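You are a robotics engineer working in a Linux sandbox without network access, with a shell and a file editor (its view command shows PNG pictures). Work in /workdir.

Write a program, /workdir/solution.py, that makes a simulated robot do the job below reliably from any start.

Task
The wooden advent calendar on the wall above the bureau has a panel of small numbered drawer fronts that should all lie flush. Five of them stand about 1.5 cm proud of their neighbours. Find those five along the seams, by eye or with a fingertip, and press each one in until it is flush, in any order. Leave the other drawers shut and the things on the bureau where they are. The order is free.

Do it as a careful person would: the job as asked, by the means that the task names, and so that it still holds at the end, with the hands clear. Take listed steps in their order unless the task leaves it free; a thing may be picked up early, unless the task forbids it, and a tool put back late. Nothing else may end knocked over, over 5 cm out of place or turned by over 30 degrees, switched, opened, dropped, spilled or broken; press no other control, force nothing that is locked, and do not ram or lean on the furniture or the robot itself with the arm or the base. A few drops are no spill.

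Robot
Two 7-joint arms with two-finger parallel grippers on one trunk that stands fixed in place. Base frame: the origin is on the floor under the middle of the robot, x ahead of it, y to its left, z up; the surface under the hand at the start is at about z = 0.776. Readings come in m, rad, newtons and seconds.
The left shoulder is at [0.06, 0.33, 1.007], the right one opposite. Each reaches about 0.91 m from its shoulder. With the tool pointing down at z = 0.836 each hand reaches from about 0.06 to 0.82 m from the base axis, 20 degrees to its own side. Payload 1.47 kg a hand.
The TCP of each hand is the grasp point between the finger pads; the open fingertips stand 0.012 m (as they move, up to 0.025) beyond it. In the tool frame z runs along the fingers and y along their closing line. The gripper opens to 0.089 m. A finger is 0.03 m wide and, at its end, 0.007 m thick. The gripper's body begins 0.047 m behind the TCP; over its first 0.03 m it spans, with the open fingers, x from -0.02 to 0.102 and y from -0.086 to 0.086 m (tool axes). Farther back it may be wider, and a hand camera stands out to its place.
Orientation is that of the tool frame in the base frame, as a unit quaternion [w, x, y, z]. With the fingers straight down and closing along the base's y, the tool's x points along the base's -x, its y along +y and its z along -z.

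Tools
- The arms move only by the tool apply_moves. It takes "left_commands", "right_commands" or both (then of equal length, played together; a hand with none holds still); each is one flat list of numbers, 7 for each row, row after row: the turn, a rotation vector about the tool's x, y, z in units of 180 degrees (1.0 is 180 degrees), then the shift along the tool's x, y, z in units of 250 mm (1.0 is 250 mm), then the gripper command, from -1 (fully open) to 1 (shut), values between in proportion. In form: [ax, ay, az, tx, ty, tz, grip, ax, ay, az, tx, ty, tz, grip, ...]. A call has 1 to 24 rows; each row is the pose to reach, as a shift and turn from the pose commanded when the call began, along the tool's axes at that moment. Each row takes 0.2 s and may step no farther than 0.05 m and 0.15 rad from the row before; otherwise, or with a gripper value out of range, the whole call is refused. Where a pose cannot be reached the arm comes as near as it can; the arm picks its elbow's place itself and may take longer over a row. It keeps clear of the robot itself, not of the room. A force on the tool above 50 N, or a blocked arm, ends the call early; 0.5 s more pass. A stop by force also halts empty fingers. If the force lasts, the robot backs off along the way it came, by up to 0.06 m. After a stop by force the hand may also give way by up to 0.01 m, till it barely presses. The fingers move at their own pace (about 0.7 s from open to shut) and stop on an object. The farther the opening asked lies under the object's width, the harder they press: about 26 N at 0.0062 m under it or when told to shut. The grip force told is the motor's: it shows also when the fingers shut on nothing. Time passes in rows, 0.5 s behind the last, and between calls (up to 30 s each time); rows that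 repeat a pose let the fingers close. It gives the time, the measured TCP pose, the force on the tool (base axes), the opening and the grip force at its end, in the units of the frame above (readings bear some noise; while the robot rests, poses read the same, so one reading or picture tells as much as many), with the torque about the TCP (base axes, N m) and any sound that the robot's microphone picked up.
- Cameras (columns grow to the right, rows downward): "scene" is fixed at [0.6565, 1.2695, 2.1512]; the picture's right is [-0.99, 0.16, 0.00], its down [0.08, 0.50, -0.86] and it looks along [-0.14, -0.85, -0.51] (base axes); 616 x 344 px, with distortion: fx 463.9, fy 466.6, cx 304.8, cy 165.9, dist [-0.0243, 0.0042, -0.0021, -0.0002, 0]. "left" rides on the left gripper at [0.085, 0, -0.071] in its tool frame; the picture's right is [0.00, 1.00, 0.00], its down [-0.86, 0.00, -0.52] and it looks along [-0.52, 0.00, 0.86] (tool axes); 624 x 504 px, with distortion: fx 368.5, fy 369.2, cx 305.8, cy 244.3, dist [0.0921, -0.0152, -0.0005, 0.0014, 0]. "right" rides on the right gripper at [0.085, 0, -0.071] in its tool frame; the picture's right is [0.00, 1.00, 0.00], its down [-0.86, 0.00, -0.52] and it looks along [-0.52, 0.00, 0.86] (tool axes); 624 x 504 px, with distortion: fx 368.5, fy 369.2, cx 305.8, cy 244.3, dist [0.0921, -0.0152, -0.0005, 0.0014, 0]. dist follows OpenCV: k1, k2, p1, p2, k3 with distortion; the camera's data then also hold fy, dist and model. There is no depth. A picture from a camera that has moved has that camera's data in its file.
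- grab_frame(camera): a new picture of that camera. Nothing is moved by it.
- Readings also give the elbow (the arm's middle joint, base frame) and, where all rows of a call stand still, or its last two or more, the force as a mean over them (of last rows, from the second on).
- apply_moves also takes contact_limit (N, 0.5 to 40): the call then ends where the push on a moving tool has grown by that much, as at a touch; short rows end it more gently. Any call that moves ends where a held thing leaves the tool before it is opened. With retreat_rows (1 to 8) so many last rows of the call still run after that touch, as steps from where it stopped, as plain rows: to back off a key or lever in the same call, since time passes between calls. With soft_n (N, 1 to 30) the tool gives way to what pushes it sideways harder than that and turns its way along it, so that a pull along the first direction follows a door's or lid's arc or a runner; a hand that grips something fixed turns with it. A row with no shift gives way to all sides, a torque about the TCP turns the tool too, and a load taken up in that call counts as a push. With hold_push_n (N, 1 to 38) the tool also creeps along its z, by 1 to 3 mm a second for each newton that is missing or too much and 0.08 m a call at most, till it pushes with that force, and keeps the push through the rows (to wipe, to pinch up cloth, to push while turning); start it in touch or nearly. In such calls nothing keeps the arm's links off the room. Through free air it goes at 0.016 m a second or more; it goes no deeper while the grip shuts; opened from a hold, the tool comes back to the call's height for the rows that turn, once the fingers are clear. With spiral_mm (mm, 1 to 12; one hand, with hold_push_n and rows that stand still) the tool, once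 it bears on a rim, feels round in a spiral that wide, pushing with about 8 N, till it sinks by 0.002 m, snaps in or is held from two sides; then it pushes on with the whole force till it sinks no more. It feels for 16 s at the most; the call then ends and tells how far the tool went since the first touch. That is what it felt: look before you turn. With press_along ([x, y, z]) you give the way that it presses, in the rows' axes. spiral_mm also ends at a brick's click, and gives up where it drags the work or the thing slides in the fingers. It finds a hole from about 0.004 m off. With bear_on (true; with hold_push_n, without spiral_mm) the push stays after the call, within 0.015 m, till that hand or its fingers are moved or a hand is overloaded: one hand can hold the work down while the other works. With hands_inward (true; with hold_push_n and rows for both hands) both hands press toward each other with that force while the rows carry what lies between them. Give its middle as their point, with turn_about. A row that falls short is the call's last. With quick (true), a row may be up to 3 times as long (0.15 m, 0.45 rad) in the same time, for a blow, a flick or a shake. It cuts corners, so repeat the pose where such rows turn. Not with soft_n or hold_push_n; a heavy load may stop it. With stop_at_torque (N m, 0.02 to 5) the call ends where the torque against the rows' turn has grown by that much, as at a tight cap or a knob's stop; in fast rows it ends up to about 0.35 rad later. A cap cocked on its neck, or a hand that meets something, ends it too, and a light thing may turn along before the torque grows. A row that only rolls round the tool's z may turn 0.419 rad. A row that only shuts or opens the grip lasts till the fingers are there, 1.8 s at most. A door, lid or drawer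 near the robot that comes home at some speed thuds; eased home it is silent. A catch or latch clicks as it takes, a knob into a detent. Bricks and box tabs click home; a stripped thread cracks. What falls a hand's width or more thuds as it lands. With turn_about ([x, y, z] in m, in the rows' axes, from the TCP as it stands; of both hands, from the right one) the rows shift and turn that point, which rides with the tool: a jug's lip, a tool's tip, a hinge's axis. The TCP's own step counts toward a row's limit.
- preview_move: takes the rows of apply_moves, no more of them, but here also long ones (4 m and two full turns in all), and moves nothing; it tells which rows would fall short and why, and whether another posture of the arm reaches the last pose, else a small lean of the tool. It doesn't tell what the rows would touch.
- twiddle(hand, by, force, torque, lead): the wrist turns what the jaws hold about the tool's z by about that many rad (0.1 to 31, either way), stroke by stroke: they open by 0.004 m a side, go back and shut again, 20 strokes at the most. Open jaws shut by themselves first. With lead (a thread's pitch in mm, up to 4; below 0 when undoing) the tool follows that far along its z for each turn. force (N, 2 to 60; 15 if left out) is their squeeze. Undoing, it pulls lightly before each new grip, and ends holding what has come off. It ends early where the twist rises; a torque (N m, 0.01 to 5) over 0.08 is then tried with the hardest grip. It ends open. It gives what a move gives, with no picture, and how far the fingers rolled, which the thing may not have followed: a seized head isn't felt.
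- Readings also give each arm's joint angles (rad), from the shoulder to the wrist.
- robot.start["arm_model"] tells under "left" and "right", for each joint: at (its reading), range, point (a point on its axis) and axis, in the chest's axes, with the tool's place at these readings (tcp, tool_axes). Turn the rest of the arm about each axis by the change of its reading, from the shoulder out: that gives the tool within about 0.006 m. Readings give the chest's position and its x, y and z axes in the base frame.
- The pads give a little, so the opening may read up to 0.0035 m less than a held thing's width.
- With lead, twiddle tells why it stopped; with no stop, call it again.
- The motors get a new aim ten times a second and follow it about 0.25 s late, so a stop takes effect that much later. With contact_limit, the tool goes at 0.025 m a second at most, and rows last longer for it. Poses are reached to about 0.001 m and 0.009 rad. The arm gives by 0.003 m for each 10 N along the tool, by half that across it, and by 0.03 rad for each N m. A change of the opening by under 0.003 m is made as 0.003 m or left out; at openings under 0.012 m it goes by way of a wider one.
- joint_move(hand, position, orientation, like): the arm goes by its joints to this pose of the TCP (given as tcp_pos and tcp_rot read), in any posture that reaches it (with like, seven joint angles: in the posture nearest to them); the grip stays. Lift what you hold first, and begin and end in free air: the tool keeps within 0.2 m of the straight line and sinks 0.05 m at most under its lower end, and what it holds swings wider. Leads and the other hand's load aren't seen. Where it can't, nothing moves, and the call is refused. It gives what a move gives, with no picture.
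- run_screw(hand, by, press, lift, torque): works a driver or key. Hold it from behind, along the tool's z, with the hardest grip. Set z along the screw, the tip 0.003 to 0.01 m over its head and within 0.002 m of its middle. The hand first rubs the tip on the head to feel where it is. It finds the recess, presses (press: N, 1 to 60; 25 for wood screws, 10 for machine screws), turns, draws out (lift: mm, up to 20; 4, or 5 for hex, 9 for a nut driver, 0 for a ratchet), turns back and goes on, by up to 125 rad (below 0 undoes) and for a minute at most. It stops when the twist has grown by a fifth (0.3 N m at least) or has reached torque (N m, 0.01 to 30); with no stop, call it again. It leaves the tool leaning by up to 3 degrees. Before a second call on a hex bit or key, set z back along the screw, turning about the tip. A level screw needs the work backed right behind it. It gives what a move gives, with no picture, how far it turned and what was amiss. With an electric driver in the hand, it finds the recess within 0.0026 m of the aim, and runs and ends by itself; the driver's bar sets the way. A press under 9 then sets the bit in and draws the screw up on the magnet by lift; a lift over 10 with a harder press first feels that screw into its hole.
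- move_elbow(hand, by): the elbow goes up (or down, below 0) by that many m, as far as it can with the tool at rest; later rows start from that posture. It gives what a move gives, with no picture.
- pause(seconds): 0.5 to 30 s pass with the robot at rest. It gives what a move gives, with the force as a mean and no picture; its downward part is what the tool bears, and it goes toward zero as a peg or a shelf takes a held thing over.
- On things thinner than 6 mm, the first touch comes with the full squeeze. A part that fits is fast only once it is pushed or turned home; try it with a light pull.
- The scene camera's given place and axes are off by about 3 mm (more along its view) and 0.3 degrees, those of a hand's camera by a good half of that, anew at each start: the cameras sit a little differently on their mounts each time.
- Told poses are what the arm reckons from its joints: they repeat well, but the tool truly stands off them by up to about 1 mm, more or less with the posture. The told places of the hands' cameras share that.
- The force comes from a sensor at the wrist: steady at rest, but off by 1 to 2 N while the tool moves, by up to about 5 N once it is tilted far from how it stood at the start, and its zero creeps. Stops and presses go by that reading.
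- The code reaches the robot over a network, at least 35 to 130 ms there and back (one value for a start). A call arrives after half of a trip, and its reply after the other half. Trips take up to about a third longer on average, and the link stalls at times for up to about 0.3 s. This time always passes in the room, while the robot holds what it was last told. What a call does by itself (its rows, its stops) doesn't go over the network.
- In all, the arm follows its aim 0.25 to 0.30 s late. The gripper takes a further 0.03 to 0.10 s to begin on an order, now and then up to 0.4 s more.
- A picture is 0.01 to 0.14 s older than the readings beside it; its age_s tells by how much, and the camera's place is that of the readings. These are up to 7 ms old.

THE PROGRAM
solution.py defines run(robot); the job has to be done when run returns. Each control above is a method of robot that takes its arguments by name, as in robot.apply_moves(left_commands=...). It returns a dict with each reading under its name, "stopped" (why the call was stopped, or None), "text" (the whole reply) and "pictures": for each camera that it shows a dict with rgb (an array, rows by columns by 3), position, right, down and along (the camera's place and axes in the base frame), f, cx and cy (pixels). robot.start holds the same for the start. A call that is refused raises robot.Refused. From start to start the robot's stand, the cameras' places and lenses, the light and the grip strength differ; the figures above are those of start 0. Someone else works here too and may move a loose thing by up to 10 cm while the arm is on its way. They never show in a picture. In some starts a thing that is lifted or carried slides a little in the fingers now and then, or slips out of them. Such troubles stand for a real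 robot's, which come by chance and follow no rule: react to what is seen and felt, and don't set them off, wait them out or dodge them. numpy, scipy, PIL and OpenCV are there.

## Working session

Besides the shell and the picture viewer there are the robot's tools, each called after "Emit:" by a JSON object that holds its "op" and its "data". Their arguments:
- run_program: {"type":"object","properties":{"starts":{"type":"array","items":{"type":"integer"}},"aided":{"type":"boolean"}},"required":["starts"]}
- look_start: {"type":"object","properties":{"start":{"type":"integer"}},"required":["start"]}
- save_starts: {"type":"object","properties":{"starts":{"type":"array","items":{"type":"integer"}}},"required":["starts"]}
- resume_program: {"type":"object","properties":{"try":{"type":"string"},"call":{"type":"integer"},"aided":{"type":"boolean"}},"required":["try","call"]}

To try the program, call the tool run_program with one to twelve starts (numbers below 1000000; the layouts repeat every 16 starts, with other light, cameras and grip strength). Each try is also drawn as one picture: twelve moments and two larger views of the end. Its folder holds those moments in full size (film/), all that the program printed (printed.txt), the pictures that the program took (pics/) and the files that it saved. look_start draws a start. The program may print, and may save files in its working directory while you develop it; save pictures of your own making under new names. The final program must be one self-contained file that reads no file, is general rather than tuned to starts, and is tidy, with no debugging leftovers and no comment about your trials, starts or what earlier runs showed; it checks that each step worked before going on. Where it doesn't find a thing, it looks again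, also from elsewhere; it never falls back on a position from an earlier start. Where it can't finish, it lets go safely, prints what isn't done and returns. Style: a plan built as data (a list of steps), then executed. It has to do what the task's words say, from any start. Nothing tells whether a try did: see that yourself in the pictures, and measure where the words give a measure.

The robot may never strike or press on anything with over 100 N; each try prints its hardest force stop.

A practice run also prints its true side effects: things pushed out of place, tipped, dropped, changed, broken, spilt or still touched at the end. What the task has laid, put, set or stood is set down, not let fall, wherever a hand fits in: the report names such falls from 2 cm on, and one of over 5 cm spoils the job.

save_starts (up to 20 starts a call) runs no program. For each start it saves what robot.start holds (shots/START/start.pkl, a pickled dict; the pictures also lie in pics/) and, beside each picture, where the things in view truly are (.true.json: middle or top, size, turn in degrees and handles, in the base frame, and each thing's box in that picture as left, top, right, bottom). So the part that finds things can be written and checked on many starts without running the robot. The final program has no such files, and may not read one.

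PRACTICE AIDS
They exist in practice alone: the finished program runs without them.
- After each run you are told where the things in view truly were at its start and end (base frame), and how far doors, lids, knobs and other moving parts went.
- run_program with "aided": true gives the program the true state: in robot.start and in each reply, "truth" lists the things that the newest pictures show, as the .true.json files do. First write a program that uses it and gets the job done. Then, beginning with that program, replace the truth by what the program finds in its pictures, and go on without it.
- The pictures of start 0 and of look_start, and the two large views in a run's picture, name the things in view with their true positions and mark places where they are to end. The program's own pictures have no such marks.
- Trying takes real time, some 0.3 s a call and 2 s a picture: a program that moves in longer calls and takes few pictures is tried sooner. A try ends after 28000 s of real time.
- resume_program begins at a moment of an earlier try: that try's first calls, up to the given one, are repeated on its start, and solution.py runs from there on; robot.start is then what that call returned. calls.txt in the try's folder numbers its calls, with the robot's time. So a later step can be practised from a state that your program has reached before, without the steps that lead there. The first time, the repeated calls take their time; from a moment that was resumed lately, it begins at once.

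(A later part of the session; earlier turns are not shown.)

Emit:
{"op": "run_program", "data": {"starts": [1736,1753,1770,1787,1804,1821,1838,1855]}}

```text
start 1736: the program ran to its end; ended at 138 s after 71 calls; force stops 0; side effects: none; picture: runs/012_start1736/film.png
truly, at the start (base frame, m): advent drawer 9 middle [0.043, 0.981, 1.044], slid to 0.015 (shut 0.0, open 0.09); advent drawer 18 middle [0.198, 0.969, 1.106], slid to 0.015 (shut 0.0, open 0.09); advent drawer 4 middle [0.121, 0.975, 1.168], slid to 0.015 (shut 0.0, open 0.09); advent drawer 14 middle [0.276, 0.963, 1.23], slid to 0.015 (shut 0.0, open 0.09); advent drawer 19 middle [0.043, 0.981, 1.23], slid to 0.015 (shut 0.0, open 0.09); foil-wrapped chocolate middle [0.042, 0.974, 1.23], turned 85.0 degrees; advent drawer 22 middle [0.122, 0.99, 1.23], slid to 0.0 (shut 0.0, open 0.09); advent drawer 10 middle [0.2, 0.984, 1.23], slid to 0.0 (shut 0.0, open 0.09); advent drawer 11 middle [-0.034, 1.002, 1.23], slid to 0.0 (shut 0.0, open 0.09); foil-wrapped chocolate middle [0.276, 0.955, 1.23], turned 85.0 degrees; advent drawer 24 middle [0.044, 0.996, 1.168], slid to 0.0 (shut 0.0, open 0.09); advent drawer 7 middle [0.2, 0.984, 1.168], slid to 0.0 (shut 0.0, open 0.09); advent drawer 6 middle [-0.034, 1.002, 1.168], slid to 0.0 (shut 0.0, open 0.09); advent drawer 2 middle [0.122, 0.99, 1.106], slid to 0.0 (shut 0.0, open 0.09); advent drawer 8 middle [0.044, 0.996, 1.106], slid to 0.0 (shut 0.0, open 0.09); advent drawer 13 middle [0.277, 0.977, 1.168], slid to 0.0 (shut 0.0, open 0.09)
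truly, at the end (base frame, m): advent drawer 9 middle [0.044, 0.996, 1.044], slid to -0.0 (shut 0.0, open 0.09); advent drawer 18 middle [0.2, 0.984, 1.106], slid to -0.0 (shut 0.0, open 0.09); advent drawer 4 middle [0.122, 0.99, 1.168], slid to -0.0 (shut 0.0, open 0.09); advent drawer 14 middle [0.277, 0.977, 1.23], slid to -0.0 (shut 0.0, open 0.09); advent drawer 19 middle [0.044, 0.996, 1.23], slid to -0.0 (shut 0.0, open 0.09); advent drawer 24 middle [0.044, 0.996, 1.168], slid to 0.0 (shut 0.0, open 0.09); advent drawer 22 middle [0.122, 0.99, 1.23], slid to 0.0 (shut 0.0, open 0.09); advent drawer 11 middle [-0.034, 1.002, 1.23], slid to 0.0 (shut 0.0, open 0.09); advent drawer 6 middle [-0.034, 1.002, 1.168], slid to 0.0 (shut 0.0, open 0.09); advent drawer 8 middle [0.044, 0.996, 1.106], slid to 0.0 (shut 0.0, open 0.09); foil-wrapped chocolate middle [-0.034, 0.995, 1.106], turned 85.0 degrees; advent drawer 2 middle [0.122, 0.99, 1.106], slid to 0.0 (shut 0.0, open 0.09); advent drawer 10 middle [0.2, 0.984, 1.23], slid to 0.0 (shut 0.0, open 0.09); advent drawer 15 middle [-0.034, 1.002, 1.106], slid to 0.0 (shut 0.0, open 0.09); advent drawer 7 middle [0.2, 0.984, 1.168], slid to 0.0 (shut 0.0, open 0.09); foil-wrapped chocolate middle [0.121, 0.983, 1.044], turned 85.0 degrees
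truly, parts that move: advent drawer 9 slides from 0 (shut) to 90 (open) mm: 15 at the start, -0 to 15 on the way, -0 at the end; advent drawer 18 slides from 0 (shut) to 90 (open) mm: 15 at the start, -0 to 15 on the way, -0 at the end; advent drawer 4 slides from 0 (shut) to 90 (open) mm: 15 at the start, -0 to 15 on the way, -0 at the end; advent drawer 14 slides from 0 (shut) to 90 (open) mm: 15 at the start, -0 to 15 on the way, -0 at the end; advent drawer 19 slides from 0 (shut) to 90 (open) mm: 15 at the start, -0 to 15 on the way, -0 at the end; advent drawer 22 slides from 0 (shut) to 90 (open) mm: 0 at the start, 0 to 0 on the way, 0 at the end; advent drawer 10 slides from 0 (shut) to 90 (open) mm: 0 at the start, 0 to 0 on the way, 0 at the end; advent drawer 11 slides from 0 (shut) to 90 (open) mm: 0 at the start, 0 to 0 on the way, 0 at the end
row 1 column 2 stands out by 14.9 mm
row 1 column 5 stands out by 15.0 mm
row 2 column 3 stands out by 15.1 mm
row 3 column 4 stands out by 14.9 mm
row 4 column 2 stands out by 15.0 mm
row 1 column 2: pressed to its stop, felt at -1.3 mm
row 1 column 5: pressed to its stop, felt at -2.4 mm
row 2 column 3: pressed to its stop, felt at -1.1 mm
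row 3 column 4: pressed to its stop, felt at -1.6 mm
row 4 column 2: pressed to its stop, felt at -1.5 mm
row 1 column 2 stands out by 0.1 mm
row 1 column 5 stands out by -0.0 mm
row 2 column 3 stands out by 0.4 mm
row 3 column 4 stands out by 0.0 mm
row 4 column 2 stands out by 0.2 mm
Done: 5 drawers pressed flush.

start 1753: the program ran to its end; ended at 144 s after 72 calls; force stops 0; side effects: none; picture: runs/012_start1753/film.png
truly, at the start (base frame, m): advent drawer 9 middle [0.697, 0.085, 1.037], slid to 0.015 (shut 0.0, open 0.09); advent drawer 18 middle [0.705, -0.07, 1.099], slid to 0.015 (shut 0.0, open 0.09); advent drawer 4 middle [0.701, 0.007, 1.161], slid to 0.015 (shut 0.0, open 0.09); advent drawer 14 middle [0.709, -0.148, 1.223], slid to 0.015 (shut 0.0, open 0.09); advent drawer 19 middle [0.697, 0.085, 1.223], slid to 0.015 (shut 0.0, open 0.09); small bauble middle [0.545, -0.416, 1.217], turned 113.0 degrees; foil-wrapped chocolate middle [0.689, 0.085, 1.222], turned 3.0 degrees; advent drawer 11 middle [0.707, 0.164, 1.223], slid to 0.0 (shut 0.0, open 0.09); foil-wrapped chocolate middle [0.708, 0.008, 1.222], turned 3.0 degrees; advent drawer 22 middle [0.716, 0.008, 1.223], slid to 0.0 (shut 0.0, open 0.09); foil-wrapped chocolate middle [0.701, -0.149, 1.222], turned 3.0 degrees; advent drawer 24 middle [0.711, 0.086, 1.161], slid to 0.0 (shut 0.0, open 0.09); advent drawer 6 middle [0.707, 0.164, 1.161], slid to 0.0 (shut 0.0, open 0.09)
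truly, at the end (base frame, m): advent drawer 9 middle [0.711, 0.086, 1.037], slid to -0.0 (shut 0.0, open 0.09); advent drawer 18 middle [0.72, -0.07, 1.099], slid to -0.0 (shut 0.0, open 0.09); advent drawer 4 middle [0.716, 0.008, 1.161], slid to -0.0 (shut 0.0, open 0.09); advent drawer 14 middle [0.724, -0.148, 1.223], slid to -0.0 (shut 0.0, open 0.09); advent drawer 19 middle [0.711, 0.086, 1.223], slid to -0.0 (shut 0.0, open 0.09); advent drawer 22 middle [0.716, 0.008, 1.223], slid to 0.0 (shut 0.0, open 0.09); advent drawer 24 middle [0.711, 0.086, 1.161], slid to 0.0 (shut 0.0, open 0.09); advent drawer 11 middle [0.707, 0.164, 1.223], slid to 0.0 (shut 0.0, open 0.09); advent drawer 10 middle [0.72, -0.07, 1.223], slid to 0.0 (shut 0.0, open 0.09); advent drawer 6 middle [0.707, 0.164, 1.161], slid to 0.0 (shut 0.0, open 0.09); advent drawer 8 middle [0.711, 0.086, 1.099], slid to 0.0 (shut 0.0, open 0.09); advent drawer 2 middle [0.716, 0.008, 1.099], slid to 0.0 (shut 0.0, open 0.09); advent drawer 7 middle [0.72, -0.07, 1.161], slid to 0.0 (shut 0.0, open 0.09); advent drawer 15 middle [0.707, 0.164, 1.099], slid to 0.0 (shut 0.0, open 0.09); advent drawer 12 middle [0.716, 0.008, 1.037], slid to 0.0 (shut 0.0, open 0.09); advent drawer 13 middle [0.724, -0.148, 1.161], slid to 0.0 (shut 0.0, open 0.09)
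truly, parts that move: advent drawer 9 slides from 0 (shut) to 90 (open) mm: 15 at the start, -0 to 15 on the way, -0 at the end; advent drawer 18 slides from 0 (shut) to 90 (open) mm: 15 at the start, -0 to 15 on the way, -0 at the end; advent drawer 4 slides from 0 (shut) to 90 (open) mm: 15 at the start, -0 to 15 on the way, -0 at the end; advent drawer 14 slides from 0 (shut) to 90 (open) mm: 15 at the start, -0 to 15 on the way, -0 at the end; advent drawer 19 slides from 0 (shut) to 90 (open) mm: 15 at the start, -0 to 15 on the way, -0 at the end; advent drawer 11 slides from 0 (shut) to 90 (open) mm: 0 at the start, 0 to 0 on the way, 0 at the end; advent drawer 22 slides from 0 (shut) to 90 (open) mm: 0 at the start, 0 to 0 on the way, 0 at the end; advent drawer 24 slides from 0 (shut) to 90 (open) mm: 0 at the start, 0 to 0 on the way, 0 at the end
row 1 column 2 stands out by 15.1 mm
row 1 column 5 stands out by 14.8 mm
row 2 column 3 stands out by 14.9 mm
row 3 column 4 stands out by 15.0 mm
row 4 column 2 stands out by 14.8 mm
row 1 column 2: pressed to its stop, felt at -1.9 mm
row 1 column 5: pressed to its stop, felt at -1.8 mm
row 2 column 3: pressed to its stop, felt at -1.7 mm
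row 3 column 4: pressed to its stop, felt at -1.7 mm
row 4 column 2: pressed to its stop, felt at -1.8 mm
row 1 column 2 stands out by 0.1 mm
row 1 column 5 stands out by -0.1 mm
row 2 column 3 stands out by 0.1 mm
row 3 column 4 stands out by 0.0 mm
row 4 column 2 stands out by -0.0 mm
Done: 5 drawers pressed flush.

start 1770: the program ran to its end; ended at 145 s after 72 calls; force stops 0; side effects: none; picture: runs/012_start1770/film.png
truly, at the start (base frame, m): advent drawer 9 middle [0.725, 0.076, 1.041], slid to 0.015 (shut 0.0, open 0.09); advent drawer 18 middle [0.73, -0.079, 1.103], slid to 0.015 (shut 0.0, open 0.09); advent drawer 4 middle [0.728, -0.002, 1.165], slid to 0.015 (shut 0.0, open 0.09); advent drawer 14 middle [0.733, -0.157, 1.227], slid to 0.015 (shut 0.0, open 0.09); advent drawer 19 middle [0.725, 0.076, 1.227], slid to 0.015 (shut 0.0, open 0.09); small bauble middle [0.564, -0.422, 1.222], turned 112.0 degrees; foil-wrapped chocolate middle [0.718, 0.076, 1.227], turned 2.0 degrees; foil-wrapped chocolate middle [0.726, -0.158, 1.227], turned 2.0 degrees
truly, at the end (base frame, m): advent drawer 9 middle [0.74, 0.077, 1.041], slid to 0.0 (shut 0.0, open 0.09); advent drawer 18 middle [0.745, -0.079, 1.103], slid to -0.0 (shut 0.0, open 0.09); advent drawer 4 middle [0.743, -0.001, 1.165], slid to -0.0 (shut 0.0, open 0.09); advent drawer 14 middle [0.748, -0.157, 1.227], slid to -0.0 (shut 0.0, open 0.09); advent drawer 19 middle [0.74, 0.077, 1.227], slid to -0.0 (shut 0.0, open 0.09); advent drawer 22 middle [0.743, -0.001, 1.227], slid to 0.0 (shut 0.0, open 0.09); advent drawer 24 middle [0.74, 0.077, 1.165], slid to 0.0 (shut 0.0, open 0.09); advent drawer 11 middle [0.738, 0.155, 1.227], slid to 0.0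 (shut 0.0, open 0.09); advent drawer 10 middle [0.745, -0.079, 1.227], slid to 0.0 (shut 0.0, open 0.09); advent drawer 6 middle [0.738, 0.155, 1.165], slid to 0.0 (shut 0.0, open 0.09); advent drawer 8 middle [0.74, 0.077, 1.103], slid to 0.0 (shut 0.0, open 0.09); advent drawer 2 middle [0.743, -0.001, 1.103], slid to 0.0 (shut 0.0, open 0.09); advent drawer 7 middle [0.745, -0.079, 1.165], slid to 0.0 (shut 0.0, open 0.09); advent drawer 15 middle [0.738, 0.155, 1.103], slid to 0.0 (shut 0.0, open 0.09); foil-wrapped chocolate middle [0.741, -0.157, 1.227], turned 2.0 degrees; advent drawer 12 middle [0.743, -0.001, 1.041], slid to 0.0 (shut 0.0, open 0.09)
truly, parts that move: advent drawer 9 slides from 0 (shut) to 90 (open) mm: 15 at the start, -0 to 15 on the way, 0 at the end; advent drawer 18 slides from 0 (shut) to 90 (open) mm: 15 at the start, -0 to 15 on the way, -0 at the end; advent drawer 4 slides from 0 (shut) to 90 (open) mm: 15 at the start, -0 to 15 on the way, -0 at the end; advent drawer 14 slides from 0 (shut) to 90 (open) mm: 15 at the start, -0 to 15 on the way, -0 at the end; advent drawer 19 slides from 0 (shut) to 90 (open) mm: 15 at the start, -0 to 15 on the way, -0 at the end; advent drawer 22 slides from 0 (shut) to 90 (open) mm: 0 at the start, 0 to 0 on the way, 0 at the end; advent drawer 10 slides from 0 (shut) to 90 (open) mm: 0 at the start, 0 to 0 on the way, 0 at the end; advent drawer 7 slides from 0 (shut) to 90 (open) mm: 0 at the start, 0 to 0 on the way, 0 at the end
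row 1 column 2 stands out by 15.0 mm
row 1 column 5 stands out by 14.9 mm
row 2 column 3 stands out by 14.9 mm
row 3 column 4 stands out by 14.9 mm
row 4 column 2 stands out by 14.8 mm
row 1 column 2: pressed to its stop, felt at -1.1 mm
row 1 column 5: pressed to its stop, felt at -1.2 mm
row 2 column 3: pressed to its stop, felt at -0.9 mm
row 3 column 4: pressed to its stop, felt at -1.0 mm
row 4 column 2: pressed to its stop, felt at -1.0 mm
row 1 column 2 stands out by 0.1 mm
row 1 column 5 stands out by -0.2 mm
row 2 column 3 stands out by 0.0 mm
row 3 column 4 stands out by -0.0 mm
row 4 column 2 stands out by -0.0 mm
Done: 5 drawers pressed flush.

start 1787: the program ran to its end; ended at 140 s after 71 calls; force stops 0; side effects: none; picture: runs/012_start1787/film.png
truly, at the start (base frame, m): advent drawer 9 middle [0.743, 0.331, 1.047], slid to 0.015 (shut 0.0, open 0.09); advent drawer 18 middle [0.743, 0.175, 1.109], slid to 0.015 (shut 0.0, open 0.09); advent drawer 4 middle [0.743, 0.253, 1.171], slid to 0.015 (shut 0.0, open 0.09); advent drawer 14 middle [0.742, 0.097, 1.233], slid to 0.015 (shut 0.0, open 0.09); advent drawer 19 middle [0.743, 0.331, 1.233], slid to 0.015 (shut 0.0, open 0.09); small bauble middle [0.483, -0.265, 1.137], turned -170.0 degrees; small bauble middle [0.537, -0.314, 1.227], turned -130.0 degrees; small bauble middle [0.476, -0.177, 1.047], turned 150.0 degrees; small bauble middle [0.564, -0.161, 1.227], turned 110.0 degrees; christmas tree boughs middle [0.595, -0.245, 1.069], turned to 0.0 degrees (shut 0.0, open 360.0); small bauble middle [0.595, -0.383, 1.047], turned -90.0 degrees; small bauble middle [0.683, -0.261, 1.227], turned -10.0 degrees; small bauble middle [0.634, -0.139, 1.137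], turned 70.0 degrees; framed picture middle [0.325, -0.476, 1.628], turned 180.0 degrees; christmas tree dial middle [0.498, -0.245, 0.83], turned to 0.0 degrees (shut 0.0, open 100.0)
truly, at the end (base frame, m): advent drawer 9 middle [0.758, 0.331, 1.047], slid to 0.0 (shut 0.0, open 0.09); advent drawer 18 middle [0.758, 0.175, 1.109], slid to -0.0 (shut 0.0, open 0.09); advent drawer 4 middle [0.758, 0.253, 1.171], slid to -0.0 (shut 0.0, open 0.09); advent drawer 14 middle [0.757, 0.097, 1.233], slid to -0.0 (shut 0.0, open 0.09); advent drawer 19 middle [0.758, 0.331, 1.233], slid to -0.0 (shut 0.0, open 0.09); small bauble middle [0.483, -0.265, 1.137], turned -170.0 degrees; small bauble middle [0.537, -0.314, 1.227], turned -130.0 degrees; advent drawer 24 middle [0.758, 0.331, 1.171], slid to 0.0 (shut 0.0, open 0.09); advent drawer 11 middle [0.758, 0.409, 1.233], slid to 0.0 (shut 0.0, open 0.09); advent drawer 22 middle [0.758, 0.253, 1.233], slid to 0.0 (shut 0.0, open 0.09); advent drawer 6 middle [0.758, 0.409, 1.171], slid to 0.0 (shut 0.0, open 0.09); advent drawer 8 middle [0.758, 0.331, 1.109], slid to 0.0 (shut 0.0, open 0.09); advent drawer 15 middle [0.758, 0.409, 1.109], slid to 0.0 (shut 0.0, open 0.09); advent drawer 2 middle [0.758, 0.253, 1.109], slid to 0.0 (shut 0.0, open 0.09); advent drawer 10 middle [0.758, 0.175, 1.233], slid to 0.0 (shut 0.0, open 0.09); advent drawer 7 middle [0.758, 0.175, 1.171], slid to 0.0 (shut 0.0, open 0.09)
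truly, parts that move: advent drawer 9 slides from 0 (shut) to 90 (open) mm: 15 at the start, -0 to 15 on the way, 0 at the end; advent drawer 18 slides from 0 (shut) to 90 (open) mm: 15 at the start, -0 to 15 on the way, -0 at the end; advent drawer 4 slides from 0 (shut) to 90 (open) mm: 15 at the start, -0 to 15 on the way, -0 at the end; advent drawer 14 slides from 0 (shut) to 90 (open) mm: 15 at the start, -0 to 15 on the way, -0 at the end; advent drawer 19 slides from 0 (shut) to 90 (open) mm: 15 at the start, -0 to 15 on the way, -0 at the end; christmas tree boughs turns from 0 (shut) to 360 (open) degrees: 0 at the start, 0 to 0 on the way, 0 at the end; christmas tree dial turns from 0 (shut) to 100 (open) degrees: 0 at the start, 0 to 0 on the way, 0 at the end; advent drawer 22 slides from 0 (shut) to 90 (open) mm: 0 at the start, 0 to 0 on the way, 0 at the end
row 1 column 2 stands out by 14.9 mm
row 1 column 5 stands out by 15.0 mm
row 2 column 3 stands out by 15.1 mm
row 3 column 4 stands out by 15.0 mm
row 4 column 2 stands out by 15.1 mm
row 1 column 2: pressed to its stop, felt at -1.1 mm
row 1 column 5: pressed to its stop, felt at -2.5 mm
row 2 column 3: pressed to its stop, felt at -2.0 mm
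row 3 column 4: pressed to its stop, felt at -2.3 mm
row 4 column 2: pressed to its stop, felt at -1.2 mm
row 1 column 2 stands out by -0.0 mm
row 1 column 5 stands out by 0.0 mm
row 2 column 3 stands out by 0.1 mm
row 3 column 4 stands out by 0.0 mm
row 4 column 2 stands out by 0.1 mm
Done: 5 drawers pressed flush.

start 1804: the program ran to its end; ended at 143 s after 71 calls; force stops 0; side effects: none; picture: runs/012_start1804/film.png
truly, at the start (base frame, m): advent drawer 9 middle [0.047, 1.004, 1.036], slid to 0.015 (shut 0.0, open 0.09); advent drawer 18 middle [0.201, 0.986, 1.098], slid to 0.015 (shut 0.0, open 0.09); advent drawer 4 middle [0.124, 0.995, 1.16], slid to 0.015 (shut 0.0, open 0.09); advent drawer 14 middle [0.279, 0.976, 1.222], slid to 0.015 (shut 0.0, open 0.09); advent drawer 19 middle [0.047, 1.004, 1.222], slid to 0.015 (shut 0.0, open 0.09); foil-wrapped chocolate middle [0.046, 0.997, 1.222], turned 83.0 degrees; advent drawer 22 middle [0.126, 1.01, 1.222], slid to 0.0 (shut 0.0, open 0.09); advent drawer 10 middle [0.203, 1.001, 1.222], slid to 0.0 (shut 0.0, open 0.09); foil-wrapped chocolate middle [0.278, 0.969, 1.222], turned 83.0 degrees; advent drawer 11 middle [-0.029, 1.029, 1.222], slid to 0.0 (shut 0.0, open 0.09); advent drawer 24 middle [0.048, 1.019, 1.16], slid to 0.0 (shut 0.0, open 0.09); advent drawer 7 middle [0.203, 1.001, 1.16], slid to 0.0 (shut 0.0, open 0.09); foil-wrapped chocolate middle [0.201, 0.979, 1.098], turned 83.0 degrees
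truly, at the end (base frame, m): advent drawer 9 middle [0.048, 1.019, 1.036], slid to -0.0 (shut 0.0, open 0.09); advent drawer 18 middle [0.203, 1.001, 1.098], slid to -0.0 (shut 0.0, open 0.09); advent drawer 4 middle [0.126, 1.01, 1.16], slid to -0.0 (shut 0.0, open 0.09); advent drawer 14 middle [0.281, 0.991, 1.222], slid to -0.0 (shut 0.0, open 0.09); advent drawer 19 middle [0.048, 1.019, 1.222], slid to -0.0 (shut 0.0, open 0.09); advent drawer 24 middle [0.048, 1.019, 1.16], slid to 0.0 (shut 0.0, open 0.09); advent drawer 22 middle [0.126, 1.01, 1.222], slid to 0.0 (shut 0.0, open 0.09); advent drawer 11 middle [-0.029, 1.029, 1.222], slid to 0.0 (shut 0.0, open 0.09); advent drawer 6 middle [-0.029, 1.029, 1.16], slid to 0.0 (shut 0.0, open 0.09); advent drawer 8 middle [0.048, 1.019, 1.098], slid to 0.0 (shut 0.0, open 0.09); advent drawer 2 middle [0.126, 1.01, 1.098], slid to 0.0 (shut 0.0, open 0.09); advent drawer 10 middle [0.203, 1.001, 1.222], slid to 0.0 (shut 0.0, open 0.09); advent drawer 15 middle [-0.029, 1.029, 1.098], slid to 0.0 (shut 0.0, open 0.09); advent drawer 7 middle [0.203, 1.001, 1.16], slid to 0.0 (shut 0.0, open 0.09); foil-wrapped chocolate middle [0.125, 1.003, 1.036], turned 83.0 degrees; foil-wrapped chocolate middle [-0.03, 1.021, 1.036], turned 83.0 degrees
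truly, parts that move: advent drawer 9 slides from 0 (shut) to 90 (open) mm: 15 at the start, -0 to 15 on the way, -0 at the end; advent drawer 18 slides from 0 (shut) to 90 (open) mm: 15 at the start, -0 to 15 on the way, -0 at the end; advent drawer 4 slides from 0 (shut) to 90 (open) mm: 15 at the start, -0 to 15 on the way, -0 at the end; advent drawer 14 slides from 0 (shut) to 90 (open) mm: 15 at the start, -0 to 15 on the way, -0 at the end; advent drawer 19 slides from 0 (shut) to 90 (open) mm: 15 at the start, -0 to 15 on the way, -0 at the end; advent drawer 22 slides from 0 (shut) to 90 (open) mm: 0 at the start, 0 to 0 on the way, 0 at the end; advent drawer 10 slides from 0 (shut) to 90 (open) mm: 0 at the start, 0 to 0 on the way, 0 at the end; advent drawer 11 slides from 0 (shut) to 90 (open) mm: 0 at the start, 0 to 0 on the way, 0 at the end
row 1 column 2 stands out by 15.0 mm
row 1 column 5 stands out by 15.0 mm
row 2 column 3 stands out by 15.0 mm
row 3 column 4 stands out by 14.9 mm
row 4 column 2 stands out by 15.0 mm
row 1 column 2: pressed to its stop, felt at -1.5 mm
row 1 column 5: pressed to its stop, felt at -1.5 mm
row 2 column 3: pressed to its stop, felt at -0.7 mm
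row 3 column 4: pressed to its stop, felt at -0.9 mm
row 4 column 2: pressed to its stop, felt at -1.2 mm
row 1 column 2 stands out by 0.0 mm
row 1 column 5 stands out by -0.1 mm
row 2 column 3 stands out by -0.0 mm
row 3 column 4 stands out by 0.1 mm
row 4 column 2 stands out by 0.2 mm
Done: 5 drawers pressed flush.

start 1821: the program ran to its end; ended at 138 s after 71 calls; force stops 0; side effects: none; picture: runs/012_start1821/film.png
truly, at the start (base frame, m): advent drawer 9 middle [0.563, -0.724, 1.047], slid to 0.015 (shut 0.0, open 0.09); advent drawer 18 middle [0.445, -0.826, 1.109], slid to 0.015 (shut 0.0, open 0.09); advent drawer 4 middle [0.504, -0.775, 1.171], slid to 0.015 (shut 0.0, open 0.09); advent drawer 14 middle [0.385, -0.877, 1.233], slid to 0.015 (shut 0.0, open 0.09); advent drawer 19 middle [0.563, -0.724, 1.233], slid to 0.015 (shut 0.0, open 0.09); small bauble middle [0.073, -0.911, 1.228], turned 61.0 degrees; advent drawer 23 middle [0.336, -0.939, 1.233], slid to 0.0 (shut 0.0, open 0.09); advent drawer 10 middle [0.454, -0.837, 1.233], slid to 0.0 (shut 0.0, open 0.09); small bauble middle [0.136, -0.949, 1.138], turned 21.0 degrees; advent drawer 13 middle [0.395, -0.888, 1.171], slid to 0.0 (shut 0.0, open 0.09); advent drawer 5 middle [0.336, -0.939, 1.171], slid to 0.0 (shut 0.0, open 0.09); advent drawer 7 middle [0.454, -0.837, 1.171], slid to 0.0 (shut 0.0, open 0.09); advent drawer 22 middle [0.513, -0.786, 1.233], slid to 0.0 (shut 0.0, open 0.09); small bauble middle [0.004, -0.854, 1.048], turned 101.0 degrees; small bauble middle [-0.058, -0.917, 1.138], turned 141.0 degrees; advent drawer 3 middle [0.395, -0.888, 1.109], slid to 0.0 (shut 0.0, open 0.09)
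truly, at the end (base frame, m): advent drawer 9 middle [0.572, -0.735, 1.047], slid to -0.0 (shut 0.0, open 0.09); advent drawer 18 middle [0.454, -0.837, 1.109], slid to -0.0 (shut 0.0, open 0.09); advent drawer 4 middle [0.513, -0.786, 1.171], slid to -0.0 (shut 0.0, open 0.09); advent drawer 14 middle [0.395, -0.888, 1.233], slid to -0.0 (shut 0.0, open 0.09); advent drawer 19 middle [0.572, -0.735, 1.233], slid to -0.0 (shut 0.0, open 0.09); advent drawer 22 middle [0.513, -0.786, 1.233], slid to 0.0 (shut 0.0, open 0.09); advent drawer 24 middle [0.572, -0.735, 1.171], slid to 0.0 (shut 0.0, open 0.09); advent drawer 11 middle [0.632, -0.684, 1.233], slid to 0.0 (shut 0.0, open 0.09); advent drawer 6 middle [0.632, -0.684, 1.171], slid to 0.0 (shut 0.0, open 0.09); advent drawer 8 middle [0.572, -0.735, 1.109], slid to 0.0 (shut 0.0, open 0.09); advent drawer 10 middle [0.454, -0.837, 1.233], slid to 0.0 (shut 0.0, open 0.09); advent drawer 2 middle [0.513, -0.786, 1.109], slid to 0.0 (shut 0.0, open 0.09); advent drawer 7 middle [0.454, -0.837, 1.171], slid to 0.0 (shut 0.0, open 0.09); advent drawer 15 middle [0.632, -0.684, 1.109], slid to 0.0 (shut 0.0, open 0.09); foil-wrapped chocolate middle [0.509, -0.781, 1.047], turned -49.0 degrees; advent drawer 12 middle [0.513, -0.786, 1.047], slid to 0.0 (shut 0.0, open 0.09)
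truly, parts that move: advent drawer 9 slides from 0 (shut) to 90 (open) mm: 15 at the start, -0 to 15 on the way, -0 at the end; advent drawer 18 slides from 0 (shut) to 90 (open) mm: 15 at the start, -0 to 15 on the way, -0 at the end; advent drawer 4 slides from 0 (shut) to 90 (open) mm: 15 at the start, -0 to 15 on the way, -0 at the end; advent drawer 14 slides from 0 (shut) to 90 (open) mm: 15 at the start, -0 to 15 on the way, -0 at the end; advent drawer 19 slides from 0 (shut) to 90 (open) mm: 15 at the start, -0 to 15 on the way, -0 at the end; advent drawer 23 slides from 0 (shut) to 90 (open) mm: 0 at the start, 0 to 0 on the way, 0 at the end; advent drawer 10 slides from 0 (shut) to 90 (open) mm: 0 at the start, 0 to 0 on the way, 0 at the end; advent drawer 13 slides from 0 (shut) to 90 (open) mm: 0 at the start, 0 to 0 on the way, 0 at the end
row 1 column 2 stands out by 14.9 mm
row 1 column 5 stands out by 14.9 mm
row 2 column 3 stands out by 15.1 mm
row 3 column 4 stands out by 15.0 mm
row 4 column 2 stands out by 15.0 mm
row 1 column 2: pressed to its stop, felt at -1.8 mm
row 1 column 5: pressed to its stop, felt at -2.0 mm
row 2 column 3: pressed to its stop, felt at -1.3 mm
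row 3 column 4: pressed to its stop, felt at -1.3 mm
row 4 column 2: pressed to its stop, felt at -1.6 mm
row 1 column 2 stands out by 0.0 mm
row 1 column 5 stands out by 0.0 mm
row 2 column 3 stands out by 0.1 mm
row 3 column 4 stands out by 0.1 mm
row 4 column 2 stands out by 0.2 mm
Done: 5 drawers pressed flush.

start 1838: the program ran to its end; ended at 141 s after 71 calls; force stops 0; side effects: none; picture: runs/012_start1838/film.png
truly, at the start (base frame, m): advent drawer 9 middle [0.697, 0.229, 1.039], slid to 0.015 (shut 0.0, open 0.09); advent drawer 18 middle [0.711, 0.074, 1.101], slid to 0.015 (shut 0.0, open 0.09); advent drawer 4 middle [0.704, 0.152, 1.163], slid to 0.015 (shut 0.0, open 0.09); advent drawer 14 middle [0.718, -0.004, 1.225], slid to 0.015 (shut 0.0, open 0.09); advent drawer 19 middle [0.697, 0.229, 1.225], slid to 0.015 (shut 0.0, open 0.09); small bauble middle [0.494, -0.389, 1.129], turned -165.0 degrees; small bauble middle [0.479, -0.301, 1.039], turned 155.0 degrees; christmas tree boughs middle [0.604, -0.359, 1.061], turned to 0.0 degrees (shut 0.0, open 360.0); small bauble middle [0.632, -0.249, 1.129], turned 75.0 degrees; small bauble middle [0.693, -0.366, 1.219], turned -5.0 degrees; small bauble middle [0.616, -0.496, 1.039], turned -85.0 degrees; foil-wrapped chocolate middle [0.689, 0.229, 1.225], turned 5.0 degrees; small bauble middle [0.716, -0.279, 1.039], turned 35.0 degrees; christmas tree dial middle [0.507, -0.368, 0.822], turned to 0.0 degrees (shut 0.0, open 100.0); foil-wrapped chocolate middle [0.712, 0.153, 1.225], turned 5.0 degrees
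truly, at the end (base frame, m): advent drawer 9 middle [0.711, 0.231, 1.039], slid to -0.0 (shut 0.0, open 0.09); advent drawer 18 middle [0.726, 0.076, 1.101], slid to -0.0 (shut 0.0, open 0.09); advent drawer 4 middle [0.719, 0.153, 1.163], slid to -0.0 (shut 0.0, open 0.09); advent drawer 14 middle [0.733, -0.002, 1.225], slid to -0.0 (shut 0.0, open 0.09); advent drawer 19 middle [0.711, 0.231, 1.225], slid to -0.0 (shut 0.0, open 0.09); small bauble middle [0.494, -0.389, 1.129], turned -165.0 degrees; foil-wrapped chocolate middle [0.704, 0.23, 1.225], turned 5.0 degrees; advent drawer 11 middle [0.704, 0.309, 1.225], slid to 0.0 (shut 0.0, open 0.09); foil-wrapped chocolate middle [0.704, 0.23, 1.163], turned 5.0 degrees; advent drawer 6 middle [0.704, 0.309, 1.163], slid to 0.0 (shut 0.0, open 0.09); advent drawer 24 middle [0.711, 0.231, 1.163], slid to 0.0 (shut 0.0, open 0.09); small bauble middle [0.565, -0.278, 1.219], turned 115.0 degrees; foil-wrapped chocolate middle [0.712, 0.153, 1.225], turned 5.0 degrees; small bauble middle [0.553, -0.432, 1.219], turned -125.0 degrees; advent drawer 22 middle [0.719, 0.153, 1.225], slid to 0.0 (shut 0.0, open 0.09); small bauble middle [0.479, -0.301, 1.039], turned 155.0 degrees
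truly, parts that move: advent drawer 9 slides from 0 (shut) to 90 (open) mm: 15 at the start, -0 to 15 on the way, -0 at the end; advent drawer 18 slides from 0 (shut) to 90 (open) mm: 15 at the start, -0 to 15 on the way, -0 at the end; advent drawer 4 slides from 0 (shut) to 90 (open) mm: 15 at the start, -0 to 15 on the way, -0 at the end; advent drawer 14 slides from 0 (shut) to 90 (open) mm: 15 at the start, -0 to 15 on the way, -0 at the end; advent drawer 19 slides from 0 (shut) to 90 (open) mm: 15 at the start, -0 to 15 on the way, -0 at the end; christmas tree boughs turns from 0 (shut) to 360 (open) degrees: 0 at the start, 0 to 0 on the way, 0 at the end; christmas tree dial turns from 0 (shut) to 100 (open) degrees: 0 at the start, 0 to 0 on the way, 0 at the end; advent drawer 11 slides from 0 (shut) to 90 (open) mm: 0 at the start, 0 to 0 on the way, 0 at the end
row 1 column 2 stands out by 14.9 mm
row 1 column 5 stands out by 15.1 mm
row 2 column 3 stands out by 15.0 mm
row 3 column 4 stands out by 14.9 mm
row 4 column 2 stands out by 15.1 mm
row 1 column 2: pressed to its stop, felt at -2.6 mm
row 1 column 5: pressed to its stop, felt at -2.4 mm
row 2 column 3: pressed to its stop, felt at -2.3 mm
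row 3 column 4: pressed to its stop, felt at -2.2 mm
row 4 column 2: pressed to its stop, felt at -2.0 mm
row 1 column 2 stands out by 0.1 mm
row 1 column 5 stands out by 0.1 mm
row 2 column 3 stands out by -0.2 mm
row 3 column 4 stands out by -0.2 mm
row 4 column 2 stands out by 0.0 mm
Done: 5 drawers pressed flush.

start 1855: the program ran to its end; ended at 150 s after 72 calls; force stops 0; side effects: none; picture: runs/012_start1855/film.png
truly, at the start (base frame, m): advent drawer 9 middle [0.565, 0.649, 1.029], slid to 0.015 (shut 0.0, open 0.09); advent drawer 18 middle [0.681, 0.545, 1.091], slid to 0.015 (shut 0.0, open 0.09); advent drawer 4 middle [0.623, 0.597, 1.153], slid to 0.015 (shut 0.0, open 0.09); advent drawer 14 middle [0.739, 0.493, 1.215], slid to 0.015 (shut 0.0, open 0.09); advent drawer 19 middle [0.565, 0.649, 1.215], slid to 0.015 (shut 0.0, open 0.09); advent drawer 11 middle [0.518, 0.713, 1.215], slid to 0.0 (shut 0.0, open 0.09); advent drawer 6 middle [0.518, 0.713, 1.153], slid to 0.0 (shut 0.0, open 0.09); foil-wrapped chocolate middle [0.513, 0.708, 1.091], turned 48.0 degrees; advent drawer 15 middle [0.518, 0.713, 1.091], slid to 0.0 (shut 0.0, open 0.09)
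truly, at the end (base frame, m): advent drawer 9 middle [0.575, 0.661, 1.029], slid to -0.0 (shut 0.0, open 0.09); advent drawer 18 middle [0.691, 0.556, 1.091], slid to -0.0 (shut 0.0, open 0.09); advent drawer 4 middle [0.633, 0.608, 1.153], slid to -0.0 (shut 0.0, open 0.09); advent drawer 14 middle [0.749, 0.504, 1.215], slid to -0.0 (shut 0.0, open 0.09); advent drawer 19 middle [0.575, 0.661, 1.215], slid to -0.0 (shut 0.0, open 0.09); advent drawer 11 middle [0.518, 0.713, 1.215], slid to 0.0 (shut 0.0, open 0.09); advent drawer 6 middle [0.518, 0.713, 1.153], slid to 0.0 (shut 0.0, open 0.09); advent drawer 24 middle [0.575, 0.661, 1.153], slid to 0.0 (shut 0.0, open 0.09); advent drawer 22 middle [0.633, 0.608, 1.215], slid to 0.0 (shut 0.0, open 0.09); advent drawer 15 middle [0.518, 0.713, 1.091], slid to 0.0 (shut 0.0, open 0.09); advent drawer 8 middle [0.575, 0.661, 1.091], slid to 0.0 (shut 0.0, open 0.09); advent drawer 2 middle [0.633, 0.608, 1.091], slid to 0.0 (shut 0.0, open 0.09); foil-wrapped chocolate middle [0.513, 0.708, 1.029], turned 48.0 degrees; advent drawer 20 middle [0.518, 0.713, 1.029], slid to 0.0 (shut 0.0, open 0.09); advent drawer 10 middle [0.691, 0.556, 1.215], slid to 0.0 (shut 0.0, open 0.09); advent drawer 7 middle [0.691, 0.556, 1.153], slid to 0.0 (shut 0.0, open 0.09)
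truly, parts that move: advent drawer 9 slides from 0 (shut) to 90 (open) mm: 15 at the start, -0 to 15 on the way, -0 at the end; advent drawer 18 slides from 0 (shut) to 90 (open) mm: 15 at the start, -0 to 15 on the way, -0 at the end; advent drawer 4 slides from 0 (shut) to 90 (open) mm: 15 at the start, -0 to 15 on the way, -0 at the end; advent drawer 14 slides from 0 (shut) to 90 (open) mm: 15 at the start, -0 to 15 on the way, -0 at the end; advent drawer 19 slides from 0 (shut) to 90 (open) mm: 15 at the start, -0 to 15 on the way, -0 at the end; advent drawer 11 slides from 0 (shut) to 90 (open) mm: 0 at the start, 0 to 0 on the way, 0 at the end; advent drawer 6 slides from 0 (shut) to 90 (open) mm: 0 at the start, 0 to 0 on the way, 0 at the end; advent drawer 15 slides from 0 (shut) to 90 (open) mm: 0 at the start, 0 to 0 on the way, 0 at the end
row 1 column 2 stands out by 15.0 mm
row 1 column 5 stands out by 15.1 mm
row 2 column 3 stands out by 14.9 mm
row 3 column 4 stands out by 14.9 mm
row 4 column 2 stands out by 14.9 mm
row 1 column 2: pressed to its stop, felt at -3.1 mm
row 1 column 5: pressed to its stop, felt at -3.4 mm
row 2 column 3: pressed to its stop, felt at -3.1 mm
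row 3 column 4: pressed to its stop, felt at -3.4 mm
row 4 column 2: pressed to its stop, felt at -2.7 mm
row 1 column 2 stands out by -0.1 mm
row 1 column 5 stands out by 0.0 mm
row 2 column 3 stands out by 0.0 mm
row 3 column 4 stands out by 0.1 mm
row 4 column 2 stands out by -0.2 mm
Done: 5 drawers pressed flush.
```

View /workdir/runs/012_start1838/film.png

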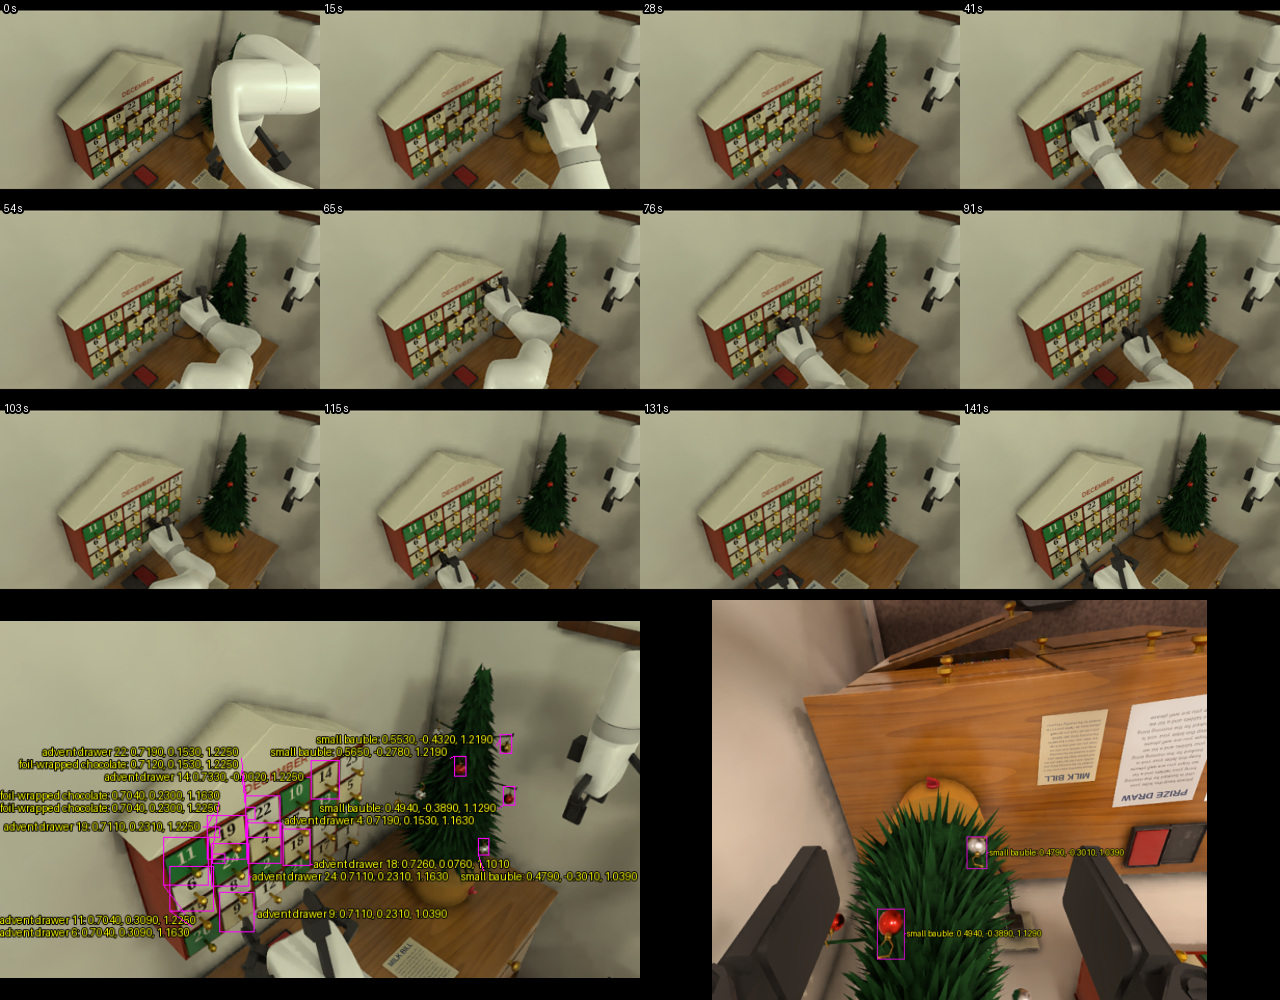

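```bash
cd /workdir && cmp solution.py runs/012_start1855/solution.py && cmp solution.py runs/011_start1600/solution.py && echo same; python3 -c "print(sorted(s%16 for s in [1600,1617,1634,1651,1668,1685,1702,1719,1736,1753,1770,1787,1804,1821,1838,1855]))"; tail -20 solution.py
```

```text
same
[0, 1, 2, 3, 4, 5, 6, 7, 8, 9, 10, 11, 12, 13, 14, 15]
            self.tip_to(0.15)


def run(robot):
    job = Job(robot)
    plan = [("find_calendar",),
            ("choose_hand",),
            ("locate_panel",),
            ("set_posture",),
            *[("look_from", view) for view in NEAR_VIEWS],
            ("judge", PUSHES)]
    try:
        while plan:
            step, *arguments = plan.pop(0)
            plan[:0] = getattr(job, step)(*arguments) or []
        print(f"Done: {len(job.pressed)} drawers pressed flush.")
    except (Unfinished, robot.Refused) as trouble:
        left = "all five" if job.proud is None else ", ".join(map(name_of, job.proud)) or "none known"
        print(f"Not done: {trouble}. Still proud: {left}.")
    job.stand_clear()
```

```bash
cd /workdir && python3 - <<'EOF'
from PIL import Image
ims=[Image.open(f'runs/012_start1838/pics/000_{c}.png').convert('RGB') for c in ('right','left')]
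M=Image.new('RGB',(sum(i.width for i in ims),max(i.height for i in ims)))
M.paste(ims[0],(0,0)); M.paste(ims[1],(ims[0].width,0)); M.save('/tmp/m.png')
EOF
```

```text
(no output)
```

View /tmp/m.png

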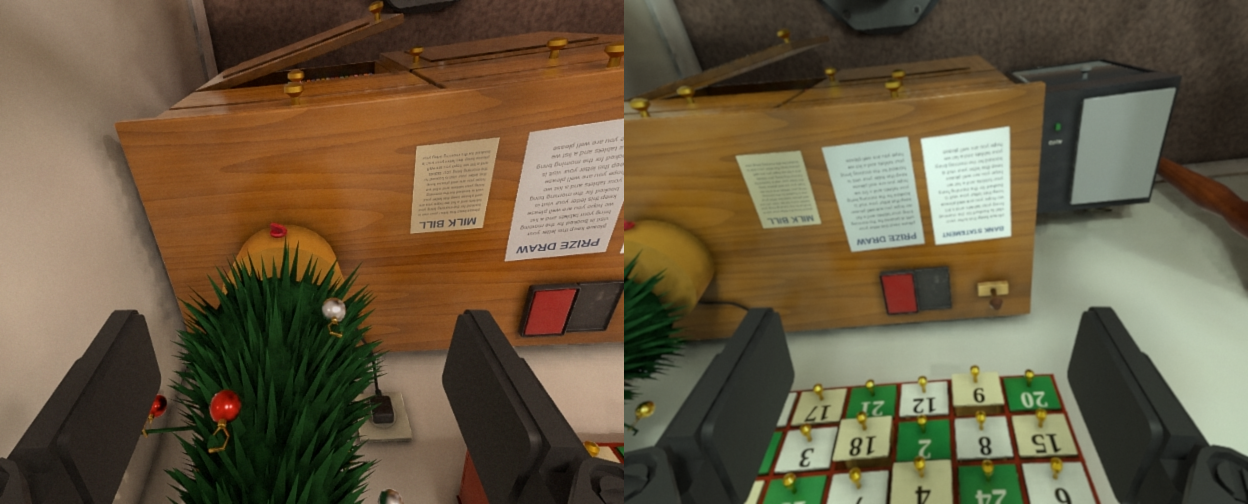

